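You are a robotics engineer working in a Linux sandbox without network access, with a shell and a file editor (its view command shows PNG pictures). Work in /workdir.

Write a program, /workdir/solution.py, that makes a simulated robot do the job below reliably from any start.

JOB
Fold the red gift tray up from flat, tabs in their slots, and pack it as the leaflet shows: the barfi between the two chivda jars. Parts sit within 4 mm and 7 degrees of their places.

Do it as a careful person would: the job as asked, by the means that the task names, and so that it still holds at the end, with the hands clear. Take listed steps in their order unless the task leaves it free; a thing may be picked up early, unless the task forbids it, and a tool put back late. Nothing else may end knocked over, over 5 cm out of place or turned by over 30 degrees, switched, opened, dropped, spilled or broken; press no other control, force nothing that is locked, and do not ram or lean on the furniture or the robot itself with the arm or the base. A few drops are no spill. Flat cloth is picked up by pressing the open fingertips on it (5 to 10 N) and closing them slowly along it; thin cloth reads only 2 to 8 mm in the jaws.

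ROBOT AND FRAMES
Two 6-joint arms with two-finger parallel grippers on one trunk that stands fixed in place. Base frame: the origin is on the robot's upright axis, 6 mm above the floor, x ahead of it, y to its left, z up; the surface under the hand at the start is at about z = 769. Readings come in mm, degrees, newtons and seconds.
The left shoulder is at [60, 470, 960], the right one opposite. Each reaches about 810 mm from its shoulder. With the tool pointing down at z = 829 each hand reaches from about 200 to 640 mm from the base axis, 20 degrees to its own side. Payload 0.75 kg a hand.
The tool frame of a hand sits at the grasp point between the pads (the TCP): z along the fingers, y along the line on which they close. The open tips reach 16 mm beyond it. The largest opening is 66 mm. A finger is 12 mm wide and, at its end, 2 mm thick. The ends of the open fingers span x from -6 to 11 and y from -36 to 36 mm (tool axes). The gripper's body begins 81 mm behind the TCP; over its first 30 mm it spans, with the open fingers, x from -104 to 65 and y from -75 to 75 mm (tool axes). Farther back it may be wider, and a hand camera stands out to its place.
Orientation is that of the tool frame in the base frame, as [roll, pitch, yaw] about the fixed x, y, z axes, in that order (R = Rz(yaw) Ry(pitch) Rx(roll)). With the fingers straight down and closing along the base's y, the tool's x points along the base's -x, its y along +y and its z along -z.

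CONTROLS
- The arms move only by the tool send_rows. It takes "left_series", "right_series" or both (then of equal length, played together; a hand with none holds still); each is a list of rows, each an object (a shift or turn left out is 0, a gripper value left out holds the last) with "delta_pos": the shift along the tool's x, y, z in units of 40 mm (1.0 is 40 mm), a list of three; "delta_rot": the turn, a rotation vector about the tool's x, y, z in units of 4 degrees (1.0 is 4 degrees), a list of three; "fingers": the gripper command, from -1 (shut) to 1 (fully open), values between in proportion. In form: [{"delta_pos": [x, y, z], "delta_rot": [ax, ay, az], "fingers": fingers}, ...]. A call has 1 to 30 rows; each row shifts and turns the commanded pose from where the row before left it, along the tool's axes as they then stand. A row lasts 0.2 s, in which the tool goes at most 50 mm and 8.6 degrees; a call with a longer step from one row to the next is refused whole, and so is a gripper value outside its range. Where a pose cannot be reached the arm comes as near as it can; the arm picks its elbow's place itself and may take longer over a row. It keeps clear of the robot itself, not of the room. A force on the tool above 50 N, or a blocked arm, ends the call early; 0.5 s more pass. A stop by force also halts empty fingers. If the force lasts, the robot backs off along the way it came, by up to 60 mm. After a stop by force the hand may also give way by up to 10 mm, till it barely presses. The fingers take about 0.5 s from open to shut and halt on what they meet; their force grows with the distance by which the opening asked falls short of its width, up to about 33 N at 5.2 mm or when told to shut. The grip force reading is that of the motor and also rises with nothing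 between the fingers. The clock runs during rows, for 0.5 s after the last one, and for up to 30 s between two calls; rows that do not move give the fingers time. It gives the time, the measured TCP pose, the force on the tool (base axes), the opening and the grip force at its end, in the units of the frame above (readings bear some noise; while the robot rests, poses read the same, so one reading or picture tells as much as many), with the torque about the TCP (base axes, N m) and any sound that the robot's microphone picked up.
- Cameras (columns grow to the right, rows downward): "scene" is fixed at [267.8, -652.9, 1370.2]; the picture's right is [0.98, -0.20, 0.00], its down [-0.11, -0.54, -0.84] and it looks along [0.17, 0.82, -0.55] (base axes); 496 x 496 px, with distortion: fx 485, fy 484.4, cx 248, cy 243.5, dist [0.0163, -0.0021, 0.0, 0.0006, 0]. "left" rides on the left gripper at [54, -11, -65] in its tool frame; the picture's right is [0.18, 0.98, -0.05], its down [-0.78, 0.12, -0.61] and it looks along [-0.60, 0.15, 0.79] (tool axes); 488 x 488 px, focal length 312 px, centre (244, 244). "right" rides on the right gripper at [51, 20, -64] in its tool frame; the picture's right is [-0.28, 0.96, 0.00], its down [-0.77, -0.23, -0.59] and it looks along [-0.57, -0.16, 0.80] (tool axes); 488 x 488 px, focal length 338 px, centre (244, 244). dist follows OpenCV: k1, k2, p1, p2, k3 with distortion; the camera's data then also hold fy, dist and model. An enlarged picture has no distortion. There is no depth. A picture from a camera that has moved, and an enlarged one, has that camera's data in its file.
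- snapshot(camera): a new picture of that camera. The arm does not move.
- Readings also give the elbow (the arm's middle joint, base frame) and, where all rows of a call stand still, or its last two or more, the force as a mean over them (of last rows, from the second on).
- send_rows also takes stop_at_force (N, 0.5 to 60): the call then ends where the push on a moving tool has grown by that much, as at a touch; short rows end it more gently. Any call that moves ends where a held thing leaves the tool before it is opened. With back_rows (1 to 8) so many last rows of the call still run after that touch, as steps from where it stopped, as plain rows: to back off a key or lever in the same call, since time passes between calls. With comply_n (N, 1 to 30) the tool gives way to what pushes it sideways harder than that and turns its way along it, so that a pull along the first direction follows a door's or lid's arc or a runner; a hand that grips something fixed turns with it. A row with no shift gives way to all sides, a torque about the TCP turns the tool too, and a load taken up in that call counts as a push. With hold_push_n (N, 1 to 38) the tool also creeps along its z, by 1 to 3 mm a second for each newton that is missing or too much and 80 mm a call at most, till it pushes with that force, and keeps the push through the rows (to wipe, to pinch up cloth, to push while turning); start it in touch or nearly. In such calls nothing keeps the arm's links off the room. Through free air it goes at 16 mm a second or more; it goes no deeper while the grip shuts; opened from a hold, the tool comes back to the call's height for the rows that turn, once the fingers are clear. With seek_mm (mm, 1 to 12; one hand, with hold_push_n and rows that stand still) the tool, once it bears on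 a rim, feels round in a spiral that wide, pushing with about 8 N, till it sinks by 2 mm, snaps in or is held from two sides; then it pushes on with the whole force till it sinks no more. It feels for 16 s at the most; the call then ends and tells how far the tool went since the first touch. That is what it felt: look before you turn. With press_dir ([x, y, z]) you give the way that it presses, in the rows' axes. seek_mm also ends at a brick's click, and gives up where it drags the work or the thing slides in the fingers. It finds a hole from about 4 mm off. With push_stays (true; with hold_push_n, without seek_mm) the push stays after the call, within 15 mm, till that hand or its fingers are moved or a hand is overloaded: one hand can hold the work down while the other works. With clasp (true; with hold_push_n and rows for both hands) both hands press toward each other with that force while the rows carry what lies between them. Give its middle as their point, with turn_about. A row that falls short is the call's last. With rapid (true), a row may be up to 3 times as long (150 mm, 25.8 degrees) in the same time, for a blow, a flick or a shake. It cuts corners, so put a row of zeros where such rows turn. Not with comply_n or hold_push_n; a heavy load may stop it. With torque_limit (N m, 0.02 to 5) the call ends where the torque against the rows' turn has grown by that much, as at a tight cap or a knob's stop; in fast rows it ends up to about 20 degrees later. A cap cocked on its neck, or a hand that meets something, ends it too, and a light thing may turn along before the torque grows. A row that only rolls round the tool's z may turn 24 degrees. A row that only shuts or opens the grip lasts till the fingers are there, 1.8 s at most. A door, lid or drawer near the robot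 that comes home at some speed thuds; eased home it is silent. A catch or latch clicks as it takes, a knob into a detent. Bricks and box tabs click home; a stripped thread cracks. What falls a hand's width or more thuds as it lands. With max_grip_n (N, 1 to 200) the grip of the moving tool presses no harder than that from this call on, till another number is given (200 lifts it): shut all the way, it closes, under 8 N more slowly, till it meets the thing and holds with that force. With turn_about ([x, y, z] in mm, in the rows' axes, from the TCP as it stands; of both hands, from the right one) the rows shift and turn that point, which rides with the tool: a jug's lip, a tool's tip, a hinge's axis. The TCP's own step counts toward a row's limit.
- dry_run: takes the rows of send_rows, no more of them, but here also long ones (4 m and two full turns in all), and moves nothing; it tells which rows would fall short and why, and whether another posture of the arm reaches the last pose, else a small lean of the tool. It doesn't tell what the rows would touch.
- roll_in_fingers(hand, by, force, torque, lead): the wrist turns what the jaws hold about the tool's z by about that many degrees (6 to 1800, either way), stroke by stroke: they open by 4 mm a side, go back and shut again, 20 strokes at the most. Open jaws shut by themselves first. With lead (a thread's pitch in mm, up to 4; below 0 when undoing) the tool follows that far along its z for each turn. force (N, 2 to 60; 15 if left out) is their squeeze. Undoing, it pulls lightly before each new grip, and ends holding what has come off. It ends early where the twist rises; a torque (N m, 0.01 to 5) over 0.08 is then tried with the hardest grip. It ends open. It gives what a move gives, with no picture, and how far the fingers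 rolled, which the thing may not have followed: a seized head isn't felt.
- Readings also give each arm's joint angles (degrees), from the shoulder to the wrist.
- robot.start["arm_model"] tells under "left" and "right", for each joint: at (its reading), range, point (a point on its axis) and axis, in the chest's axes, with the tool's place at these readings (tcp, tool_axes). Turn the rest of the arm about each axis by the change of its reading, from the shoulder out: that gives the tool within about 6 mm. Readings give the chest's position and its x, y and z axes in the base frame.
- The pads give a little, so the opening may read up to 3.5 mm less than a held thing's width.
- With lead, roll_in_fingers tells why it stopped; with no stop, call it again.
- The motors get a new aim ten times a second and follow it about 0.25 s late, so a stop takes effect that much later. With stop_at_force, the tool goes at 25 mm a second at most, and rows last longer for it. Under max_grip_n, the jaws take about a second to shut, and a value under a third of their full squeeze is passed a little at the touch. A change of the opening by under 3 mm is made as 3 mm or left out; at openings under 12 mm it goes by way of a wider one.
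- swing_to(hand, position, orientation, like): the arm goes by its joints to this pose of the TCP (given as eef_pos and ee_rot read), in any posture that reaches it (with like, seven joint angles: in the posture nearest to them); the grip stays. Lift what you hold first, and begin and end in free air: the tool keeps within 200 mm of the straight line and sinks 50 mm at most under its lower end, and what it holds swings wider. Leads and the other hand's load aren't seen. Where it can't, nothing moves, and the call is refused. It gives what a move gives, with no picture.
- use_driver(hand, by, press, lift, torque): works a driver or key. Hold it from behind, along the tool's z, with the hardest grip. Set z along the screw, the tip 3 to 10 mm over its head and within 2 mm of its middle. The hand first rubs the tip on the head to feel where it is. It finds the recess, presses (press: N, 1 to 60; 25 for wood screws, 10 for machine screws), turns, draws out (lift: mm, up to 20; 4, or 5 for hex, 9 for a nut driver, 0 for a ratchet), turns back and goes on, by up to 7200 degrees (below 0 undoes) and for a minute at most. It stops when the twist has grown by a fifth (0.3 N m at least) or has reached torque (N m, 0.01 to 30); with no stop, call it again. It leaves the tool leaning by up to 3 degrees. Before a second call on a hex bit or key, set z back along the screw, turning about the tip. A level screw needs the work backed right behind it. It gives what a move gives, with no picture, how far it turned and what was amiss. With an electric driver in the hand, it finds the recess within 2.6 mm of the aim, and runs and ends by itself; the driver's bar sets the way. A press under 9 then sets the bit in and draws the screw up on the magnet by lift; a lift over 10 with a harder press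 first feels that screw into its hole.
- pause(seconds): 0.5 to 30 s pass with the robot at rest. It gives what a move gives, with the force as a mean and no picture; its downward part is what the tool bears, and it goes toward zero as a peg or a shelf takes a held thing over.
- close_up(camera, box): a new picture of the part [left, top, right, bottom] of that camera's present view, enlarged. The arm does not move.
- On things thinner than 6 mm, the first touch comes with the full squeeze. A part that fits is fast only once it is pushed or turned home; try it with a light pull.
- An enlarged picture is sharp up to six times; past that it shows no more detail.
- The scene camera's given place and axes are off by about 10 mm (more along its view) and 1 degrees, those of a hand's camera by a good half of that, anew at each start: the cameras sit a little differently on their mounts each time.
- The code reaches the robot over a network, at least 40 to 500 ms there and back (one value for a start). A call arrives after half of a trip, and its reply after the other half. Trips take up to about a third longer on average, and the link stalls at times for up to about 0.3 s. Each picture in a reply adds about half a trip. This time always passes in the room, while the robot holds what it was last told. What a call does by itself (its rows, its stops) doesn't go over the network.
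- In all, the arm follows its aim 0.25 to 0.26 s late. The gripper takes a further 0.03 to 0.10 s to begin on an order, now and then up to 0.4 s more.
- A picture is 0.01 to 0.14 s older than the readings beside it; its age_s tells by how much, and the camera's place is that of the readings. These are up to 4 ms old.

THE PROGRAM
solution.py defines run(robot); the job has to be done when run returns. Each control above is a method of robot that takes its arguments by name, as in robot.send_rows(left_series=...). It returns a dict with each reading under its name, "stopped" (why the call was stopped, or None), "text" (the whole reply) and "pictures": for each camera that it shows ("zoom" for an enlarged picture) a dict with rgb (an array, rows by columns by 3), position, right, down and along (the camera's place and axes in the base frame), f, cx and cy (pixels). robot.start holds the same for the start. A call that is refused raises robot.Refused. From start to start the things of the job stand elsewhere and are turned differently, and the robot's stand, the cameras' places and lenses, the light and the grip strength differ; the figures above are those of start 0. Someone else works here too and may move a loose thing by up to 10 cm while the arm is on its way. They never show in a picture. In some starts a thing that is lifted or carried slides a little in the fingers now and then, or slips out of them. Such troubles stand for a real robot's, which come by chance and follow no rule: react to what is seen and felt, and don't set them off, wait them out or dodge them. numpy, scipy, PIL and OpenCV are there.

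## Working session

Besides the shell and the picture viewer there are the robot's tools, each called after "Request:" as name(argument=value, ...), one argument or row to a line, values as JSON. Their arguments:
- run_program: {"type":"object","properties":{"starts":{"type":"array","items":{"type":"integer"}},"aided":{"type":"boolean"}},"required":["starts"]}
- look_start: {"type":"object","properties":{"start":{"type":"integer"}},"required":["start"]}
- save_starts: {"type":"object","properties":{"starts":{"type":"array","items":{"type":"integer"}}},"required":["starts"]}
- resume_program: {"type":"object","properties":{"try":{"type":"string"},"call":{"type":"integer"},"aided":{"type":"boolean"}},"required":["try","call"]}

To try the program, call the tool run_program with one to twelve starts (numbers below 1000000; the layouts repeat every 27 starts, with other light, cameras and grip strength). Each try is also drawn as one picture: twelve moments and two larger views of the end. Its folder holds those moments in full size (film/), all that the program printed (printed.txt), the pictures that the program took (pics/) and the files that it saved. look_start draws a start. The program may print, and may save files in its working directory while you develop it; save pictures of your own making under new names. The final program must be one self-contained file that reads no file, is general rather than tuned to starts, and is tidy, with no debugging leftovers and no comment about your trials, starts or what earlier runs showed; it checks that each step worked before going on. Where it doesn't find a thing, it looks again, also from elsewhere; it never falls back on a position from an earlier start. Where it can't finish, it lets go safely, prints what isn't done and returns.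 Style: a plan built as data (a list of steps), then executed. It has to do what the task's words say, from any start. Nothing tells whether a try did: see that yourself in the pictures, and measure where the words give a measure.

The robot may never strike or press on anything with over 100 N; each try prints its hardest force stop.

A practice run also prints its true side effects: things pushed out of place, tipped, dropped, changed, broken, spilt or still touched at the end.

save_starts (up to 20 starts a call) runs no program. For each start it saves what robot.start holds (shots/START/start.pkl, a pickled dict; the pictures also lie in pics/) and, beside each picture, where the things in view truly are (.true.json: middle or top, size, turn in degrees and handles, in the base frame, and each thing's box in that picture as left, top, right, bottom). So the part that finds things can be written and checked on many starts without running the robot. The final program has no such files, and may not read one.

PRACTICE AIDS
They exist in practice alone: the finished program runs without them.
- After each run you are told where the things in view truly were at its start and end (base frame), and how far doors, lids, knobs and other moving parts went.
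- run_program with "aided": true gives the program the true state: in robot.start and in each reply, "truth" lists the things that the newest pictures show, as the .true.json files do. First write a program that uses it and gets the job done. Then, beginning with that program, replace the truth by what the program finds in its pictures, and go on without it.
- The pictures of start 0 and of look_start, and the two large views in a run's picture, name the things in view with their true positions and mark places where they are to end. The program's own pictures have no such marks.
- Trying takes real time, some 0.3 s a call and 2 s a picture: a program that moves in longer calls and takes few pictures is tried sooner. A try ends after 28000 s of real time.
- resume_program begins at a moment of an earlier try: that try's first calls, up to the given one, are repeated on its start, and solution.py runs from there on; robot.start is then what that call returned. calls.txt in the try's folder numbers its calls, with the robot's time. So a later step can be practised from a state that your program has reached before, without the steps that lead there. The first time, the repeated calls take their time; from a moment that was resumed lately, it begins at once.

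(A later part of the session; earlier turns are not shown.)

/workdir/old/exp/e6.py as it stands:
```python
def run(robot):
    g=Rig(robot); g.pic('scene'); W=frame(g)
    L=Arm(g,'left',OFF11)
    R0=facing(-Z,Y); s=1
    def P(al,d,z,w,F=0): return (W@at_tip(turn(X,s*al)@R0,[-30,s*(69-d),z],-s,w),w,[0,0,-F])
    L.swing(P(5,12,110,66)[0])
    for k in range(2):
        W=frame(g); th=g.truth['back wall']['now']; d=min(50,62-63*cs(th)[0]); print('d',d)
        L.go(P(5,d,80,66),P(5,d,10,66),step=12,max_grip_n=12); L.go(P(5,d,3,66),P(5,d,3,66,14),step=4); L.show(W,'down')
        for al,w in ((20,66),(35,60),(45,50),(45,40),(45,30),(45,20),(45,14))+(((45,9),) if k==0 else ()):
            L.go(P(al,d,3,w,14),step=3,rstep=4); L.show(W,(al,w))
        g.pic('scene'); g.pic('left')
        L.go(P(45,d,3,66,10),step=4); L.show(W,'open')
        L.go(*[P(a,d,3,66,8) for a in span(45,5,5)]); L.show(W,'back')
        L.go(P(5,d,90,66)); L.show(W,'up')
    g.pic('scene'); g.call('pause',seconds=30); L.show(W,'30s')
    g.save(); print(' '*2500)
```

```bash
cd /workdir && cat src/e_cell.py src/f_fold.py
```

```text
# ---------------------------------------------------------------- the workplace

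# How far off Arm.errors may be, and then the blank's place and turn. All places are reckoned from the left arm's foot.
DOUBT = {"left": np.array([0.01, 0.2, 0.2, 3, 3, 3, 6, 6, 6, 0.5, 0.5, 0.5, 0.01, 0.01, 0.01, 30, 30, 30, 2]),
         "right": np.array([1.5, 0.2, 0.2, 3, 3, 3, 6, 6, 6, 0.5, 0.5, 0.5, 15, 15, 1.5, 0.01, 0.01, 0.01, 0.01])}
# Views of the blank for calibration: where along it, and the tool's lean, roll and lean aside.
CALIBRATION = {
    "left": [(60, 0, 0, 0), (60, 15, 80, 0), (90, 25, 160, 0), (-110, 45, 160, 10), (-20, 15, -160, -20), (20, 20, -80, 20),
             (130, -25, -60, -15), (-90, 0, 0, 0)],
    "right": [(-130, 10, 0, 0), (-150, 35, 60, -20), (-150, 60, 150, 0), (-150, 35, -60, 20), (-170, 0, 10, 0)]}
TABLE_VIEWS = {"left": [(0, 130), (280, 70), (450, -30)], "right": [(-230, 80)]}


class Cell:
    """What is known of the workplace: the arms, the tray, and how the cameras truly sit."""

    def __init__(self, robot):
        self.link = Link(robot)
        self.left, self.right = (Arm(self.link, hand) for hand in SIDE)
        self.scene_picture = robot.start["pictures"]["scene"]
        self.scene_fix = np.eye(4)
        self.tray, self.map, self.held_down = None, TableMap(), False

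    @property
    def table(self):
        return self.tray.place[2, 3]

    def balls(self):
        return [np.concatenate(part) for part in zip(*(arm.balls(arm.now(), arm.opening()) for arm in (self.left, self.right)))]

    def scene_view(self, around=None):
        """A new picture of the scene camera, enlarged around these points if any are given."""
        if around is None:
            picture = self.link.call("snapshot", camera="scene")["pictures"]["scene"]
        else:
            pixels = self.old_scene_view().project(around)
            size = self.scene_picture["rgb"].shape[0] - 1
            half = min(size / 2, max(40, np.ptp(pixels, axis=0).max() / 2 + 15))
            middle = np.clip((pixels.min(0) + pixels.max(0)) / 2, half, size - half)
            picture = self.link.call("close_up", camera="scene", box=np.r_[middle - half, middle + half].round().tolist())["pictures"]["zoom"]
        return View(picture, self.scene_fix @ camera_pose(picture), self.balls())

    def old_scene_view(self):
        return View(self.scene_picture, self.scene_fix @ camera_pose(self.scene_picture), self.balls())

    def hand_view(self, arm):
        picture = self.link.call("snapshot", camera=arm.hand)["pictures"][arm.hand]
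        read = camera_pose(picture) @ inv(arm.given_mount)
        view = View(picture, arm.true(read, arm.joints(), arm.errors) @ arm.mount(), self.balls())
        view.read, view.joints = read, arm.joints()
        return view

    def park(self, arm):
        """Put an arm where it hides least of the table from the scene camera."""
        eye, side = np.array(self.scene_picture["position"]), SIDE[arm.hand]
        sights = np.array([unit((x, y, 770) - eye) for x in range(220, 740, 40) for y in range(-380, 620, 40)])

        def hidden(T):
            centres, radii = arm.balls(T, OPEN)
            off = np.linalg.norm(np.cross(sights[:, None], centres - eye), axis=2) - radii
            return np.count_nonzero(off.min(1) < 20) + np.linalg.norm(T[:3, 3] - (250, 350 * side, 1020)) / 50

        spots = [np.array([x, y * side, 1020.0]) for x in (120, 200, 280) for y in (170, 280, 400, 520, 620)]
        poses = [pose(arm.leaning(p, 0), p) for p in spots]
        arm.swing(min((T for T in poses if arm.reaches(T)), key=hidden))


def viewpoint(arm, R, target, distance):
    """The tool pose with axes R from which the hand camera has the target between the fingertips."""
    tips = apply(inv(arm.mount()), (3, 0, 16))
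    return pose(R, target - R @ apply(arm.mount(), distance * unit((tips[0] / tips[2], -0.17, 1))))


def overlook(arm, target, distance, axes=()):
    """Bring a hand's camera over a point, with one of these tool axes or else as steeply as it can; tell if it got there."""
    if arm.opening() < OPEN - 8:
        arm.grip(OPEN)
    axes = [*axes, *(arm.leaning(target, lean) for lean in (*range(-20, 70, 5), -35, -50))]
    return arm.swing_to_first(viewpoint(arm, R, target, distance) for R in axes)


def find_blank(cell):
    for arm in (cell.right, cell.left):
        cell.park(arm)
    cell.scene_fix = np.eye(4)
    whole = cell.scene_view()
    guess = guess_blank(whole)
    seen, _, _, explained = sight_blank(cell.scene_view(Tray(guess).corners()), guess, 20, 2)
    if explained < 0.75:
        raise Trouble("the flat tray was not made out")
    cell.map.add(whole, seen)
    cell.blank_in_scene = seen
    cell.tray = Tray(level(*seen[:3, 3], heading(seen[:3, 0])))


def calibrate(cell, arm):
    """Find the offsets of an arm's joints and camera from views of the blank. The left arm also fixes where that lies."""
    sightings, first, x = [], cell.tray.place, np.zeros(19)
    doubt = DOUBT[arm.hand]

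    def misfit(x, view, seen, pivot, weights):
        camera = arm.true(view.read, view.joints, x) @ arm.given_mount @ small(x[6:12])
        D = inv(seen @ pivot) @ view.camera @ inv(camera) @ first @ level(*x[15:]) @ pivot
        return weights @ np.r_[D[:3, 3], np.degrees(log_rot(D[:3, :3]))]

    def fitted(sightings):
        return least_squares(lambda x: np.concatenate([x / doubt] + [misfit(x, *s) for s in sightings]), x, x_scale=doubt)

    for along, lean, roll, aside in CALIBRATION[arm.hand]:
        target = cell.tray.at(along, 0)
        poses = (viewpoint(arm, arm.leaning(target, lean + more, roll, aside), target, 290) for more in (*range(0, 45, 5), -15, -30))
        if not arm.swing_to_first(T for T in poses if arm.lowest(T) > cell.table + 85):
            continue
        view = cell.hand_view(arm)
        seen, pivot, weights, explained = sight_blank(view, cell.tray.place, 20, 4)
        if explained > 0.7:
            sightings.append((view, seen, pivot, weights))
            if fitted(sightings).cost > 15 + 3 * len(sightings):
                sightings = min((sightings[:i] + sightings[i + 1:] for i in range(len(sightings))), key=lambda rest: fitted(rest).cost)
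            x = fitted(sightings).x
            arm.errors, cell.tray = x[:15], Tray(first @ level(*x[15:]))
    cell.residual = fitted(sightings).cost, len(sightings)
    if len(sightings) < len(CALIBRATION[arm.hand]) - 3:
        raise Trouble("the views of the flat tray do not agree")
    cell.scene_fix = cell.tray.place @ inv(cell.blank_in_scene)
    for view, seen, *_ in sightings:
        cell.map.add(view, seen)
    for spot in TABLE_VIEWS[arm.hand]:
        if overlook(arm, cell.tray.at(*spot), 400):
            cell.map.add(cell.hand_view(arm), cell.tray.place)
    cell.park(arm)


def look(cell, arm, *others, **doubts):
    """Bring the tray up to date from where a hand is. It is expected as it is known, or else as one of the others."""
    tray, explained = sight_tray(cell.hand_view(arm), (cell.tray,) + others, **doubts)
    cell.explained = explained
    if explained < 0.6:
        raise Trouble("the tray is not as expected")
    cell.tray = tray


def survey(cell, *others, **doubts):
    """Look along the whole tray, from above the end that is being folded."""
    axes = [cell.tray.place[:3, :3] @ turn(Y, -lean) @ facing(-Z, -Y) for lean in (20, 12, 4, -4)]
    if not overlook(cell.left, cell.tray.at(20, 0, 20), 340, axes if cell.tray.place[1, 0] > 0 else ()):
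        raise Trouble("the tray is out of the left hand's sight")
    look(cell, cell.left, *others, **doubts)


def approach(cell, arm, hover):
    """Bring a hand over the tray, and see from there that the tray has stayed."""
    before = cell.tray
    arm.swing(hover)
    look(cell, arm, shift=3, bend=0)
    if max(gap(before.place, cell.tray.place)) > 12:
        raise Trouble("the tray has been moved")


# ---------------------------------------------------------------- folding

HOVER = 130.0  # height of the fingertips between two pieces of work


class Plane:
    """Waypoints in an upright plane of the tray, with the jaws closing in that plane.

    A place in it is (outward, height); flip picks one of the two ways round that the hand can be."""

    def __init__(self, tray, x, y, outward, flip=1):
        self.frame, self.flip = tray.place @ level(x, y, 0, outward - 90), flip

    def pose(self, tip, lean=0.0, width=0.0):
        """The inner finger's tip is at tip, and the hand leans inward by lean."""
        return self.frame @ at_tip(turn(X, lean) @ facing(-Z, self.flip * Y), (0, *tip), -self.flip, width)

    def __call__(self, tip, lean=0.0, width=0.0, press=0.0, squeeze=0.0, toward=270):
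        return self.pose(tip, lean, width), max(0.0, width - squeeze), self.frame[:3, :3] @ (0, *(press * ray(toward)))


def easier_flip(arm, poses, stretch=0.98):
    """The way round in which the hand goes through poses(flip) with the least roll of its wrist; None if in neither."""
    rolls = {flip: max(abs(arm.solve(T)[5]) for T in poses(flip)) for flip in (1, -1) if arm.reaches(*poses(flip), stretch=stretch)}
    return min(rolls, key=rolls.get, default=None)


def springs_back_to(peak):
    return 0.6 * (min(peak, 146) - 12)


def pinch_stroke(length, rest, most):
    """How a flap that rests at an angle is bent further by one hand, which leans by no more than most.

    One fingertip pins the card down inside the crease. The other finger takes the flap's edge along as the hand leans
    over, and once the flap lies along that finger, its tip squeezes the flap down.
    Gives how far inside the pin is, and rows of (the flap's angle, lean, opening) for the edge and for the tip."""
    out, up = length * ray(rest)
    inside = float(np.clip(OPEN - 2.5 + 0.08 * up - out, 3, 55))
    most = min(most, np.interp(inside, (10, 21, 40, 55), (55, 50, 35, 21)))

    def tip_gap(angle, lean):
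        return (1.5 + ray(angle) @ (1.5 + 2 * ray(lean)[1], inside)) / ray(angle - lean)[1]

    by_edge = []
    for angle in np.arange(rest, 150, 3.0):
        edge = length * ray(angle) + (inside, -2)
        across = math.sqrt(max(1.0, edge @ edge - up * up))
        lean = heading(edge) - heading((across, up))
        if by_edge and (lean > most or angle - lean > 80):
            break
        by_edge.append((angle, lean, max(across - 0.08 * up - 2, tip_gap(angle, lean) if angle - lean > 60 else 0)))
    angle, lean, _ = by_edge[-1]
    if angle - lean < 65:
        return inside, by_edge, []
    last = np.interp(inside, (12, 21, 40, 55), (135, 143, 153, 156))
    by_tip = [(a, np.interp(a, (angle, last - 12), (lean, most))) for a in span(angle, last, 4)]
    return inside, by_edge, [(a, k, tip_gap(a, k)) for a, k in by_tip]


def pinch_poses(plane, most):
    return [plane.pose((0, HOVER), 0, OPEN)] + [plane.pose((-inside, CARD), lean, width) for inside, lean, width in
                                                ((0, -2, OPEN), (10, 0.4 * most, 60), (10, 0.7 * most, 60), (10, most, 50), (22, most - 5, 18))]


def pinch_spot(cell, tray, creases, most, stretch=0.98):
    """The first of these places on a crease at which the left hand can pinch, and the way round; None if at none."""
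    for crease in creases:
        flip = easier_flip(cell.left, lambda flip: pinch_poses(Plane(tray, *crease, flip), most), stretch)
        if flip:
            return crease, flip
    return None


def pinch_up(cell, index, length, creases, most):
    """Bend a flap further with one stroke of the left hand. A place on its crease is x, y and the outward direction."""
    arm, spot = cell.left, pinch_spot(cell, cell.tray, creases, most)
    if spot is None:
        raise Trouble("the crease is out of reach")
    crease, flip = spot
    approach(cell, arm, Plane(cell.tray, *crease, flip).pose((0, HOVER), 0, OPEN))
    before, at = cell.tray, Plane(cell.tray, *crease, flip)
    rest = max(0.0, before.angles[index])
    out, up = length * ray(rest)
    inside, by_edge, by_tip = pinch_stroke(length, rest, most)
    expected = max(rest, springs_back_to((by_edge + by_tip)[-1][0]))
    pin = max(-inside, out + 3 - OPEN - 0.08 * up), CARD
    clear, width = max(pin[0], (out - OPEN) / 2), by_edge[0][2]
    back = [row for row in (by_edge + by_tip)[::-2] if row[0] > expected - 6]
    lean, flat = back[-1][1], rest < 15

    def squeeze(width):
        """The limit on the grip only holds while the jaws are not told to open, so a flat flap gets one order."""
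        return width - by_edge[-1][2] + 6 if flat else 8

    arm.go(at((clear, up + 14), -2.2, OPEN), grip=10 if flat else 8)
    arm.trim()
    arm.go(at((clear, 12), -2.2, OPEN), at((pin[0], 7), -2.2, OPEN), at(pin, -2.2, OPEN), at(pin, -2.2, OPEN, 30), step=6)
    arm.go(at(pin, -2.2, width, 30, squeeze(width)), wait=3)
    press = 30 + np.clip(24 - arm.reading("force")[2], -4, 8)
    with contextlib.suppress(Trouble):  # a flap that slips off early has still gained something
        arm.go(*[at(pin, lean, width, press, squeeze(width)) for _, lean, width in by_edge])
        if by_tip:
            arm.go(*[at(pin, lean, width, press + 2, 1.5) for _, lean, width in by_tip], wait=1, grip=25)
        arm.go(*[at(pin, lean, width, 28, flat * squeeze(width)) for _, lean, width in back])
    arm.go(at(pin, lean, OPEN, 20), wait=2)
    free = np.clip(length * ray(expected - 15)[0] + 10 - OPEN * ray(lean)[0], pin[0], 0)
    arm.go(at((pin[0], 8), lean, OPEN), at((free, 25), lean, OPEN), at((free, 80), lean, OPEN), at((0, HOVER), 0, OPEN))
    cell.tray = before.bent({index: expected})
    survey(cell, before)


def wall_pinch(tray, side):
    """A long wall's length, where it can be pinched, and how far. A flat one leaves the jaws room only at its ears."""
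    if tray.angles[WALLS[side]] < 15:
        return 60.2, [(x, side * HALF_WIDTH, side * 90) for x in (118, -118)], 50
    return WALL, [(x, side * HALF_WIDTH, side * 90) for x in (15, -40, 60, -85, 90)], 55


INNER_CREASE = [(END_CREASES[2], 0, 0)]
```

```bash
cd /workdir && cat src/g_end.py src/h_move.py src/dev.py exp/e6.py lib.py res.py mk.sh p.sh
```

```text
def holding_pose(arm, tray, stretch=0.98):
    """Where the right hand presses the far end down while the left one folds; None if it does not reach."""
    x, z, leans = (-102, HEIGHT, (50, 55, 45, 60)) if tray.angles[ENDS[-1][0]] > 60 else (-122, CARD, (35, 40, 45, 50, 30))
    for lean in leans:
        T = tray.place @ at_tip(turn(Y, -lean) @ facing(-Z, Y), (x, 0, z + 5.5 * ray(lean)[1]))
        if arm.reaches(backed_off(T), raised(T, 10), T, stretch=stretch):
            return T
    return None


def backed_off(T):
    return raised(T @ pose(None, -50 * Z), 60)


def hold_down(cell):
    arm, T = cell.right, holding_pose(cell.right, cell.tray)
    if T is None:
        raise Trouble("the tray is out of the right hand's reach")
    arm.swing(backed_off(T))
    arm.go((raised(T, 14), 50))
    arm.trim()
    arm.go((T, 50), (T, 50, -6 * Z), step=6)
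    along, touched = cell.tray.place[:3, 0], arm.tip()
    # On top of a closed end it also pushes along the tray, until that begins to slide; else the tray would tip up.
    for push in range(6, 24, 4) if touched[2] > cell.table + HEIGHT / 2 else [0]:
        arm.go((T, 50, push * along - 30 * Z), wait=1)
        if (arm.tip() - touched) @ along > 1:
            break
    cell.held_down = True


def let_up(cell):
    arm, T = cell.right, cell.right.aim
    cell.held_down = False
    arm.go(raised(T, 14), backed_off(T))
    cell.park(arm)


def ear_pose(tray, side, flip, angle, wall=90):
    """The pose in which the fingers hold an ear from above, with it and its wall folded so far."""
    along = turn(X, wall) @ turn(-Y, angle) @ X
    grasp = (EAR_CREASE, HALF_WIDTH, CARD / 2) + turn(X, wall) @ (0, 27, 0) + 50 * along
    return tray.place @ at_tip(facing(-Z, flip * turn(Z, -side * angle) @ Y), grasp * (1, side, 1))


def ear_flip(cell, tray, side, stretch=0.98):
    def poses(flip):
        held = [ear_pose(tray, side, flip, angle) for angle in (-15, 70, 147, 80)]
        return [raised(held[0], 90), *held, raised(held[-1], 70)]

    return easier_flip(cell.left, poses, stretch)


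def fold_ear(cell, side):
    """Take an ear between the fingers and turn it about its crease, well past square, since it springs back."""
    arm, before, flip = cell.left, cell.tray, ear_flip(cell, cell.tray, side)
    if flip is None:
        raise Trouble("the ear is out of reach")
    rest = float(np.clip(before.angles[EARS[1, side]], -15, 90))
    first = ear_pose(before, side, flip, rest, before.angles[WALLS[side]])
    arm.swing(raised(first, 90))
    arm.go((raised(first, 42), OPEN), grip=200)
    arm.trim()
    arm.go(first, (ear_pose(before, side, flip, rest), 0), step=10, wait=3)
    arm.go(*[ear_pose(before, side, flip, a) for a in (*span(rest, 147, 6), 147, 147, *span(147, 92, 7))], swivel=7.5)
    arm.grip(40)
    arm.go(raised(arm.aim, 70))
    cell.tray = before.bent({EARS[1, side]: 80, WALLS[side]: 81})
    survey(cell, before)


def on_flap(outer, top, inner, along, out=0.0):
    """A place on the back of the inner wall, with the three creases of the end folded so far."""
    angle = outer + top + inner
    return (END_CREASES[0], CARD / 2) + WALL * ray(outer) + 7 * ray(outer + top) + along * ray(angle) + out * ray(angle - 90)


def roll_stroke(at):
    """The waypoints in which the fingers get under the end flap, lift it, and curl it over the ears."""
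    def astride(outer, angle, height, press=0.0):
        tip = on_flap(outer, 0.3 * (angle - outer), 0.7 * (angle - outer), 47, 1.5)
        across = (END_CREASES[0], CARD / 2) + height * ray(outer) + 1.5 * ray(outer - 90) - tip
        return at(tip, max(-47, heading(across), 0.6 * (angle - 272)), min(OPEN, np.linalg.norm(across)), press)

    under = [at((260, 100), -47), at((255, 14), -47), at((255, 3), -47), at((231, 3), -47, 0, 2)]
    lift = [at(on_flap(0, 0, a, 52 - a / 8), -47) for a in span(0, 40, 4)]
    lift += [at(on_flap(a, 10, 31, 47), -47, min(46, a)) for a in span(0, 62, 4)]
    return under, lift, [astride(*row) for row in ((76, 135, 60), (83, 160, 44), (86, 180, 32), (88, 200, 22, 4))]


def on_wedge(at, width, squeeze=0.0):
    """The waypoint in which jaws this wide sit evenly on the wedge that the two walls of an end make."""
    lean = -math.degrees(math.asin((width - 9) / 94))
    return at((END_CREASES[0] + 2, 20) - width * ray(lean), lean, width, np.interp(width, (15, 40), (4, 12)), squeeze)


def seat_stroke(tray, flip, side):
    """The waypoints in which one fingertip keeps the inner wall tucked in, while the other climbs on top and presses it home."""
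    def tips(outer, height=35.0, lean=12.0, push=(4, 0, 0)):
        inner = np.array([100 - 0.45 * lean, 0, height])
        across = np.multiply(outer, (1, side, 1)) - inner
        width, down = np.linalg.norm(across), turn(Y, -lean) @ -Z
        R = facing(down - (down @ across) * across / width ** 2, flip * across)
        return tray.place @ at_tip(R, inner, -flip, width), width, tray.place[:3, :3] @ push

    climb = [tips((148, 0, 24), 24, 0), tips((141, 36, 40), 29, 6), tips((122, 44, 68), 35, 10), tips((115, 43, 78)), tips((103, 44, 78))]
    presses = (102, 8), (100.5, 20), (100, 32), (100, 42), (100, 12), (99.5, 36), (99.5, 48)
    return climb, [tips((x, 49, 67), push=(8, 0, -press)) for x, press in presses]


def roll_way(cell, tray, stretch=0.98):
    """The way round in which the left hand can close the end, and the side to which it then turns; None if there is none."""
    def poses(flip):
        at = Plane(tray, 0, 0, 0, flip)
        rolling = (260, 100, -47, 0), (255, 3, -47, 0), (135, 110, -47, 46), (60, 70, -38, 62), (100, 22, 0, 9)
        return [at.pose(tip, lean, width) for *tip, lean, width in rolling] + [w[0] for w in seat_stroke(tray, flip, side)[0][1::3]]

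    for side in (-1, 1):
        flip = easier_flip(cell.left, poses, stretch)
        if flip:
            return flip, side
    return None


def roll_end(cell):
    arm, way = cell.left, roll_way(cell, cell.tray)
    if way is None:
        raise Trouble("the end flap is out of reach")
    at = Plane(cell.tray, 0, 0, 0, way[0])
    under, lift, curl = roll_stroke(at)
    arm.swing(under[0][0])
    arm.go(under[1], step=12, grip=200)
    arm.trim()
    arm.go(*under[2:], step=4)
    arm.go(*lift)
    peek(cell)
    arm.go(*curl, step=5, swivel=3)
    peek(cell)
    clicks = cell.link.clicks
    for _ in range(10):  # each squeeze draws the ears a little further down
        arm.go(on_wedge(at, min(arm.opening() + 4, OPEN - 4)), wait=2)
        arm.go(on_wedge(at, arm.opening(), OPEN), step=2, wait=8)
        peek(cell)
        if arm.opening() < 13:
            break
    peek(cell)
    if not 6 < arm.opening() < 22:
        raise Trouble("the end wall did not double over")
    climb, presses = seat_stroke(cell.tray, *way)
    arm.go(*climb, step=6, swivel=5)
    peek(cell)
    for n, press in enumerate(presses):
        if n < 4 or cell.link.clicks < clicks + 2:
            arm.go(press, swivel=2, wait=1)
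            peek(cell)
    arm.go(climb[-1][0])
    arm.go(pose(None, cell.tray.place[:3, :3] @ (-10, 0, 4)) @ arm.aim)
    arm.rise(70)
    before = cell.tray
    cell.tray = before.bent(dict.fromkeys(ENDS[1] + [EARS[1, 1], EARS[1, -1]], 90) | dict.fromkeys(WALLS.values(), 87))
    survey(cell, before)


# ---------------------------------------------------------------- moving the tray

EASY = 0.94  # the stretch of an arm that is planned with; it leaves room for the tray to drift
FOLLOWS = 0.92  # the share of their way that the tray goes with fingertips pressed on it


def suits_walls(cell, tray, stretch=EASY):
    return all(pinch_spot(cell, tray, *wall_pinch(t, side)[1:], stretch) for side in WALLS for t in (tray, tray.bent({WALLS[side]: 45})))


def suits_end(cell, tray, stretch=EASY):
    for_hand = apply(tray.place, [(300, 60, 0), (300, -60, 0), (380, 60, 0), (380, -60, 0), (150, -135, 0), (70, -125, 0)])
    return (tray.place[1, 0] > 0.5 and cell.map.room(for_hand, True).min() > (0.98 - stretch) * 300 - 5
            and holding_pose(cell.right, tray, stretch) is not None and roll_way(cell, tray, stretch)
            and all(ear_flip(cell, tray, side, stretch) for side in WALLS)
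            and pinch_spot(cell, tray, INNER_CREASE, 40, stretch))


def route(cell, handle, suits, turns):
    """The places through which the tray can slide, held at a point of it, to the nearest one that suits."""
    tray, pivot = cell.tray, cell.tray.at(*handle)
    shifts = np.stack(np.meshgrid(np.arange(-300, 301, 15.0), np.arange(-450, 451, 15.0), 0, indexing="ij"), -1)
    rotations = np.array([turn(Z, a) for a in turns])

    def room(points, overhang):
        hull = cv2.convexHull(np.float32(points[:, :2]))[:, 0]
        rim = np.vstack([np.linspace(a, b, int(np.linalg.norm(b - a) / 50) + 1, False) for a, b in zip(hull, np.roll(hull, 1, 0))])
        return np.min([cell.map.room(pivot + shifts + rotations @ ((*p, pivot[2]) - pivot), overhang) for p in rim], axis=0)

    def place(index):
        return pose(None, shifts[index[0], index[1], 0]) @ about(pivot, Z, turns[index[2]]) @ tray.place

    held = [[cell.left.reaches(pose(cell.left.leaning(p, 0), p), stretch=0.96) for p in row] for row in pivot + shifts[:, :, 0]]
    spare = np.minimum(room(tray.corners(), True), room(apply(tray.place, FLOOR[0]), False) + 25)
    toll = (np.maximum(0, 25 - spare) / 3) ** 2 + 200 * ~np.array(held)[..., None]
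    steps = np.linalg.norm((np.indices((3, 3, 3)).T - 1) * (15, 15, 20), axis=-1).T
    cost, start = np.full(toll.shape, 1e6), tuple(np.array(toll.shape) // 2)
    cost[start] = 0
    for _ in range(90):
        cost = np.minimum(cost, grey_erosion(cost, structure=-steps, mode="nearest") + toll)
    options = np.argwhere((toll < 15) & (cost < 4000))
    for index in options[np.argsort(cost[tuple(options.T)])]:
        if suits(cell, Tray(place(index), tray.angles)):
            path, padded = [index], np.pad(cost, 1, constant_values=1e6)
            while tuple(path[-1]) != start:
                i, j, k = path[-1]
                path.append(path[-1] - 1 + np.unravel_index(np.argmin(padded[i:i + 3, j:j + 3, k:k + 3] + np.where(steps, steps, 1e6)), (3, 3, 3)))
            return [place(index) for index in path[::-1]]
    raise Trouble("there is no place for the tray within reach")


def drag(cell, suits):
    """Press two fingertips on the floor of the tray and draw it to a place that suits."""
    arm = cell.left
    handle = min(((x, y, CARD) for x in (-40, 0, 40) for y in (-20, 0, 20)), key=lambda p: np.linalg.norm(cell.tray.at(*p) - arm.chain.shoulder))
    places = route(cell, handle, suits, [0])
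    point = cell.tray.at(*handle)
    hovers = [raised(at_tip(arm.leaning(point, lean), point), HOVER) for lean in range(0, 45, 5)]
    hover = next((T for T in hovers if arm.reaches(T)), hovers[-1])
    approach(cell, arm, hover)
    path = [at_tip(hover[:3, :3], point + (apply(place, handle) - point) / FOLLOWS) for place in places]
    arm.go((raised(path[0], 12), 60))
    press = 14
    arm.go((path[0], 60), (path[0], 60, -press * Z), step=6)
    for S, T in zip(path, path[1:]):
        arm.go((T, 60, 4 * unit(T[:3, 3] - S[:3, 3]) - press * Z), step=10)
        press = np.clip(press + 0.6 * (18 - arm.reading("force")[2]), 2, 24)
    before, moved = cell.tray, FOLLOWS * (arm.now() - path[0])[:3, 3] * (1, 1, 0)
    arm.go(raised(arm.now(), 8))
    arm.rise(HOVER)
    cell.tray = Tray(pose(None, moved) @ before.place, before.angles)
    survey(cell, *[Tray(blend(before.place, cell.tray.place, t), before.angles) for t in np.arange(0, 1, 0.125)], shift=20)


def slide(cell, suits):
    """Take a standing wall between the fingers, and slide and turn the tray toward a place that suits."""
    arm, before = cell.left, cell.tray
    middle = apply(inv(before.place), before.corners())[:, 0].mean()
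    side = min(WALLS, key=lambda side: np.linalg.norm(before.at(middle, side * HALF_WIDTH) - arm.chain.shoulder))
    places = route(cell, (middle, side * HALF_WIDTH, 55), suits, np.arange(-240, 241, 10))

    def held(place, flip):
        return place @ at_tip(facing(-Z, flip * Y), (middle, side * HALF_WIDTH, 38))

    def reached(flip):
        return next((n for n in range(len(places), 0, -1) if arm.reaches(*[held(place, flip) for place in places[:n]])), 0)

    flip = max((1, -1), key=reached)
    places = places[:reached(flip)]
    if len(places) < 2:
        raise Trouble("the tray's wall is out of reach")
    above = held(before.place @ pose(None, 8 * side * Y), flip)
    approach(cell, arm, arm.drawn_in(raised(above, 90)))
    arm.go((raised(above, 38), OPEN), grip=20)
    arm.trim()
    arm.go((above, OPEN), (held(before.place, flip), 30), (held(before.place, flip), 0), step=10, wait=4)
    arm.go(*[raised(held(place, flip), 3) for place in places], step=16, wait=1, grip=200)
    cell.tray = Tray(places[-1], before.angles)
    arm.go(held(places[-1], flip), (held(places[-1], flip), 40), wait=2)
    arm.rise(90)
    survey(cell, shift=15)


# ---- development harness
import pickle
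np.set_printoptions(suppress=True,linewidth=200,precision=2)
LOG=[]; TRUTH={}; CELL=[]
def _note(r):
    if 'truth' in r and any(t['name']=='chivda jar' for t in r['truth']): TRUTH['jars']={'all':[t for t in r['truth'] if t['name']=='chivda jar']}
    for t in r.get('truth',[]): TRUTH[t['name'].replace('gift tray ','')]=t
_call=Link.call
def _logged(s,control,**kw):
    r=_call(s,control,**kw); _note(r); s.n=getattr(s,'n',0)+1
    if r.get('stopped'): print('  STOPPED',r['stopped'])
    if r.get('heard'): print('  HEARD',r['heard'])
    if control in('snapshot','close_up'):
        p=list(r['pictures'].values())[0]
        LOG.append(dict(n=s.n,cam=kw['camera'],pic={k:v for k,v in p.items() if k!='rgb'},last={k:v for k,v in s.last.items() if k not in('pictures','text','truth')},truth=dict(TRUTH),state=state(CELL[0]) if CELL else None))
    return r
Link.call=_logged
def state(c):
    d={k:v for k,v in c.__dict__.items() if k not in('link','left','right','scene_picture','tray','map')}
    d['tray']=c.tray and (c.tray.place,c.tray.angles)
    for a in (c.left,c.right): d[a.hand]={k:v for k,v in a.__dict__.items() if k not in('link','chain')}; d[a.hand]['chain']=dict(a.chain.__dict__)
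    return pickle.dumps(d)
def finish():
    pickle.dump(LOG,open('log.pkl','wb')); pickle.dump(CELL[0].scene_picture,open('scene.pkl','wb')); pickle.dump({k:v for k,v in CELL[0].map.__dict__.items() if k!='grid'},open('map.pkl','wb')); print(' '*2500)

NAMES=['front wall','back wall','left front ear','left back ear','right front ear','right back ear']+[a+b for a in('left ','right ') for b in('outer wall','wall top','inner wall')]
def true_tray(truth,like):
    t=truth['gift tray']; T=Tray(level(*t['centre'][:2],t['centre'][2]-1.5,t['yaw']+180),[truth.get(n,{}).get('now',0) for n in NAMES])
    return T if T.place[:3,0]@like.place[:3,0]>0 else T.reversed()
def I(a): return ' '.join('%d'%round(x) for x in a)
def F1(a): return ' '.join('%.1f'%x for x in a)
def tell(c,tag=''):
    s='#%d t%.0f %s at %s | %s | ex %.2f'%(c.link.n,c.link.last['time_s'],tag,I([*c.tray.place[:2,3],heading(c.tray.place[:3,0])]),I(c.tray.angles),getattr(c,'explained',0))
    if 'gift tray' in TRUTH:
        T=true_tray(TRUTH,c.tray)
        if not hasattr(c,'W'): c.W=c.tray.place@inv(T.place)
        D=inv(c.W@T.place)@c.tray.place; s+=' || err %s | %s'%(F1([*D[:3,3],heading(D[:3,0])]),I(T.angles))
    print(s)
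def show(c,a,tag=''):
    W=inv(c.tray.place)
    print('   #%d'%c.link.n,a.hand[0],tag,'tips',F1(apply(W,a.tip(-1))),'/',F1(apply(W,a.tip(1))),'err',F1(W[:3,:3]@(a.now()-a.aim)[:3,3]),'F',I(W[:3,:3]@a.reading('force')),'w',a.opening(),a.reading('finger_force'))
_look=look
def look(c,a,*o,**k):
    try: _look(c,a,*o,**k)
    finally: tell(c,('glance ' if k else 'look ')+a.hand[0])
_go=Arm.go; VERB=[1]
def _shown(a,*p,**k):
    try: return _go(a,*p,**k)
    finally:
        import sys
        f=sys._getframe(1)
        if VERB[0]: show(CELL[0],a,f.f_code.co_name)
Arm.go=_shown
RESUME=None
def begin(robot):
    if not RESUME:
        c=Cell(robot); CELL.append(c); return c
    import base64,zlib
    st,last,truth,n,sp,m=pickle.loads(zlib.decompress(base64.b85decode(RESUME))); TRUTH.update(truth)
    d=pickle.loads(st); c=Cell.__new__(Cell); c.link=Link(robot); c.link.last=last; c.link.n=n
    for h in SIDE:
        a=Arm.__new__(Arm); a.__dict__.update(d.pop(h)); ch=Chain.__new__(Chain); ch.__dict__.update(a.chain); a.chain=ch; a.link=c.link; setattr(c,h,a)
    c.__dict__.update(d); c.tray=Tray(*c.tray); c.scene_picture=sp; c.map=TableMap(); c.map.edges,c.map.looks=m['edges'],m['looks']; c.map.finish(m['blank']); CELL.append(c); return c
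def run(robot):
    c=begin(robot)
    try: trial(c)
    except Exception as e:
        import traceback; print("FAIL",repr(e),[(f.name,f.lineno) for f in traceback.extract_tb(e.__traceback__)][1:])
    finish()
def start_up(c):
    if RESUME: return
    find_blank(c)
    for a in (c.left,c.right):
        calibrate(c,a); print(a.hand,F1(a.errors),c.residual)
    c.map.finish(c.tray.place); tell(c,'cal')

PEEK=[1]
def peek(c):
    if PEEK[0]: c.scene_view(apply(c.tray.place,[(200,80,0),(200,-80,130),(0,80,130),(0,-80,0)]))
    if PEEK[0] and TRUTH: T=true_tray(TRUTH,c.tray); print('   #%d peek'%c.link.n,I(T.angles),F1((inv(c.tray.place)@c.W@T.place)[:3,3]))
def walls(c):
    for side,goal in ((-1,52),(1,76),(-1,76)):
        for k in range(7):
            if c.tray.angles[WALLS[side]]>goal: break
            if not suits_walls(c,c.tray,0.975): print('DRAG'); drag(c,suits_walls); continue
            pinch_up(c,WALLS[side],*wall_pinch(c.tray,side))
def end(c):
    VERB[0]=1
    for k in range(6):
        if not suits_end(c,c.tray,0.975): print('SLIDE'); slide(c,suits_end)
        elif c.tray.angles[7:9].sum()<11: VERB[0]=0; pinch_up(c,8,61,INNER_CREASE,min(40,50-c.tray.angles[8])); VERB[0]=1
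        else: break
    hold_down(c)
    for side in (1,-1): fold_ear(c,side)
    roll_end(c); let_up(c); survey(c)
def trial(c):
    start_up(c); VERB[0]=0
    walls(c); end(c)
    c.tray=c.tray.reversed(); end(c)
import glob,pickle,time,os,sys
for f in sorted(glob.glob('/workdir/src/[a-z]_*.py')): exec(compile(open(f).read(),f,'exec'))
np.set_printoptions(suppress=True,linewidth=200,precision=2)
from summ import things
class Fake:
    def __init__(s,n): s.start=pickle.load(open(f'/workdir/shots/{n}/start.pkl','rb'))
def overlay(v,solids=(),k=1):
    im=cv2.resize(v.rgb[...,::-1].copy(),None,fx=k,fy=k,interpolation=cv2.INTER_CUBIC); fr=cv2.resize(v.free,None,fx=k,fy=k)
    im[fr==0]=im[fr==0]*0.7+(70,0,0)
    if len(solids):
        for o in v.outlines(solids): cv2.polylines(im,[np.int32(((o+.5)*k-.5)*16)],True,(0,255,255),1,cv2.LINE_AA,4)
        for p,e in zip(v.border,v.misses(solids)): cv2.circle(im,tuple(np.int32((p+.5)*k)),1,(0,255,0) if abs(e)<2 else (255,0,255),-1)
    return im
def sheet(ims,cols,size=400,name='/workdir/pics/m1.png'):
    ims=[cv2.resize(i,(size,size*i.shape[0]//i.shape[1]),interpolation=cv2.INTER_AREA) for i in ims]; ims+=[ims[0]*0]*(-len(ims)%cols)
    cv2.imwrite(name,np.vstack([np.hstack(ims[i:i+cols]) for i in range(0,len(ims),cols)]))
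class Obj: pass
def load(run,start=None):
    d=glob.glob(f'/workdir/runs/{run:03d}_start{"*" if start is None else start}')[0]
    log=pickle.load(open(d+'/log.pkl','rb')); fs=sorted((f for f in glob.glob(d+'/pics/*.png') if '/000_' not in f),key=lambda f:int(f.split('/')[-1].split('_')[0]))
    for l,f in zip(log,fs[-len(log):]): l['file']=f
    return log
def cell_of(l,st=None):
    d=pickle.loads((st or l)['state']); c=Cell.__new__(Cell); c.link=Obj(); c.link.last=l['last']
    for h in SIDE:
        a=Arm.__new__(Arm); a.__dict__.update(d.pop(h)); ch=Chain.__new__(Chain); ch.__dict__.update(a.chain); a.chain=ch; a.link=c.link; setattr(c,h,a)
    c.__dict__.update(d); c.tray=c.tray and Tray(*c.tray); return c
def view_of(l,c=None):
    c=c or cell_of(l); c.link.last=l['last']; p=dict(l['pic'],rgb=cv2.imread(l['file'])[...,::-1].copy())
    if l['cam']=='scene': return View(p,c.scene_fix@camera_pose(p),c.balls())
    c.link.call=lambda *a,**k:{'pictures':{l['cam']:p}}
    return c.hand_view(getattr(c,l['cam']))
NAMES=['front wall','back wall','left front ear','left back ear','right front ear','right back ear']+[a+b for a in('left ','right ') for b in('outer wall','wall top','inner wall')]
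def true_tray(truth,like):
    t=truth['gift tray']; T=Tray(level(*t['centre'][:2],t['centre'][2]-1.5,t['yaw']+180),[truth.get(n,{}).get('now',0) for n in NAMES])
    return T if T.place[:3,0]@like.place[:3,0]>0 else T.reversed()
def I(a): return ' '.join('%d'%round(x) for x in a)
def F1(a): return ' '.join('%.1f'%x for x in a)
def entry(run,start,n): return next(l for l in load(run,start) if l['n']==n)
"""res.py RUN START N EXP : build solution.py that resumes at picture call N"""
from lib import *
import base64,zlib,json
run,st,n=map(int,sys.argv[1:4]); l=entry(run,st,n); d=glob.glob(f'runs/{run:03d}_start{st}')[0]
sp=pickle.load(open(d+'/scene.pkl','rb')) if os.path.exists(d+'/scene.pkl') else pickle.load(open(f'shots/{st}/start.pkl','rb'))['pictures']['scene']
sp=dict(sp,rgb=sp['rgb']*0); m=pickle.load(open(d+'/map.pkl','rb'))
blob=base64.b85encode(zlib.compress(pickle.dumps((l['state'],l['last'],l['truth'],n,sp,{k:m[k] for k in('edges','looks','blank')})))).decode()
os.system('sh mk.sh '+sys.argv[4]); open('solution.py','a').write('\nRESUME=%r\n'%blob); print(d.split('/')[-1],n,len(blob))
cd /workdir; cat src/[a-z]_*.py src/dev.py exp/$1.py > solution.py
# p.sh RUN START [grep-v pattern]
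sed 's/  */ /g' /workdir/runs/$(printf %03d $1)_start$2/printed.txt | grep -v "${3:-zzzz}" | grep -v '^ *$' | cut -c1-175
```

```bash
cd /workdir && sed -i 's/^def trial(c):$/def trial(c):\n    PEEK[0]=0/' exp/e6.py && sed -i 's/VERB\[0\]=1/VERB[0]=0/g' exp/e6.py && cat exp/e6.py && sh mk.sh e6
```

```text
def walls(c):
    for side,goal in ((-1,52),(1,76),(-1,76)):
        for k in range(7):
            if c.tray.angles[WALLS[side]]>goal: break
            if not suits_walls(c,c.tray,0.975): print('DRAG'); drag(c,suits_walls); continue
            pinch_up(c,WALLS[side],*wall_pinch(c.tray,side))
def end(c):
    VERB[0]=0
    for k in range(6):
        if not suits_end(c,c.tray,0.975): print('SLIDE'); slide(c,suits_end)
        elif c.tray.angles[7:9].sum()<11: VERB[0]=0; pinch_up(c,8,61,INNER_CREASE,min(40,50-c.tray.angles[8])); VERB[0]=0
        else: break
    hold_down(c)
    for side in (1,-1): fold_ear(c,side)
    roll_end(c); let_up(c); survey(c)
def trial(c):
    PEEK[0]=0
    start_up(c); VERB[0]=0
    walls(c); end(c)
    c.tray=c.tray.reversed(); end(c)
```

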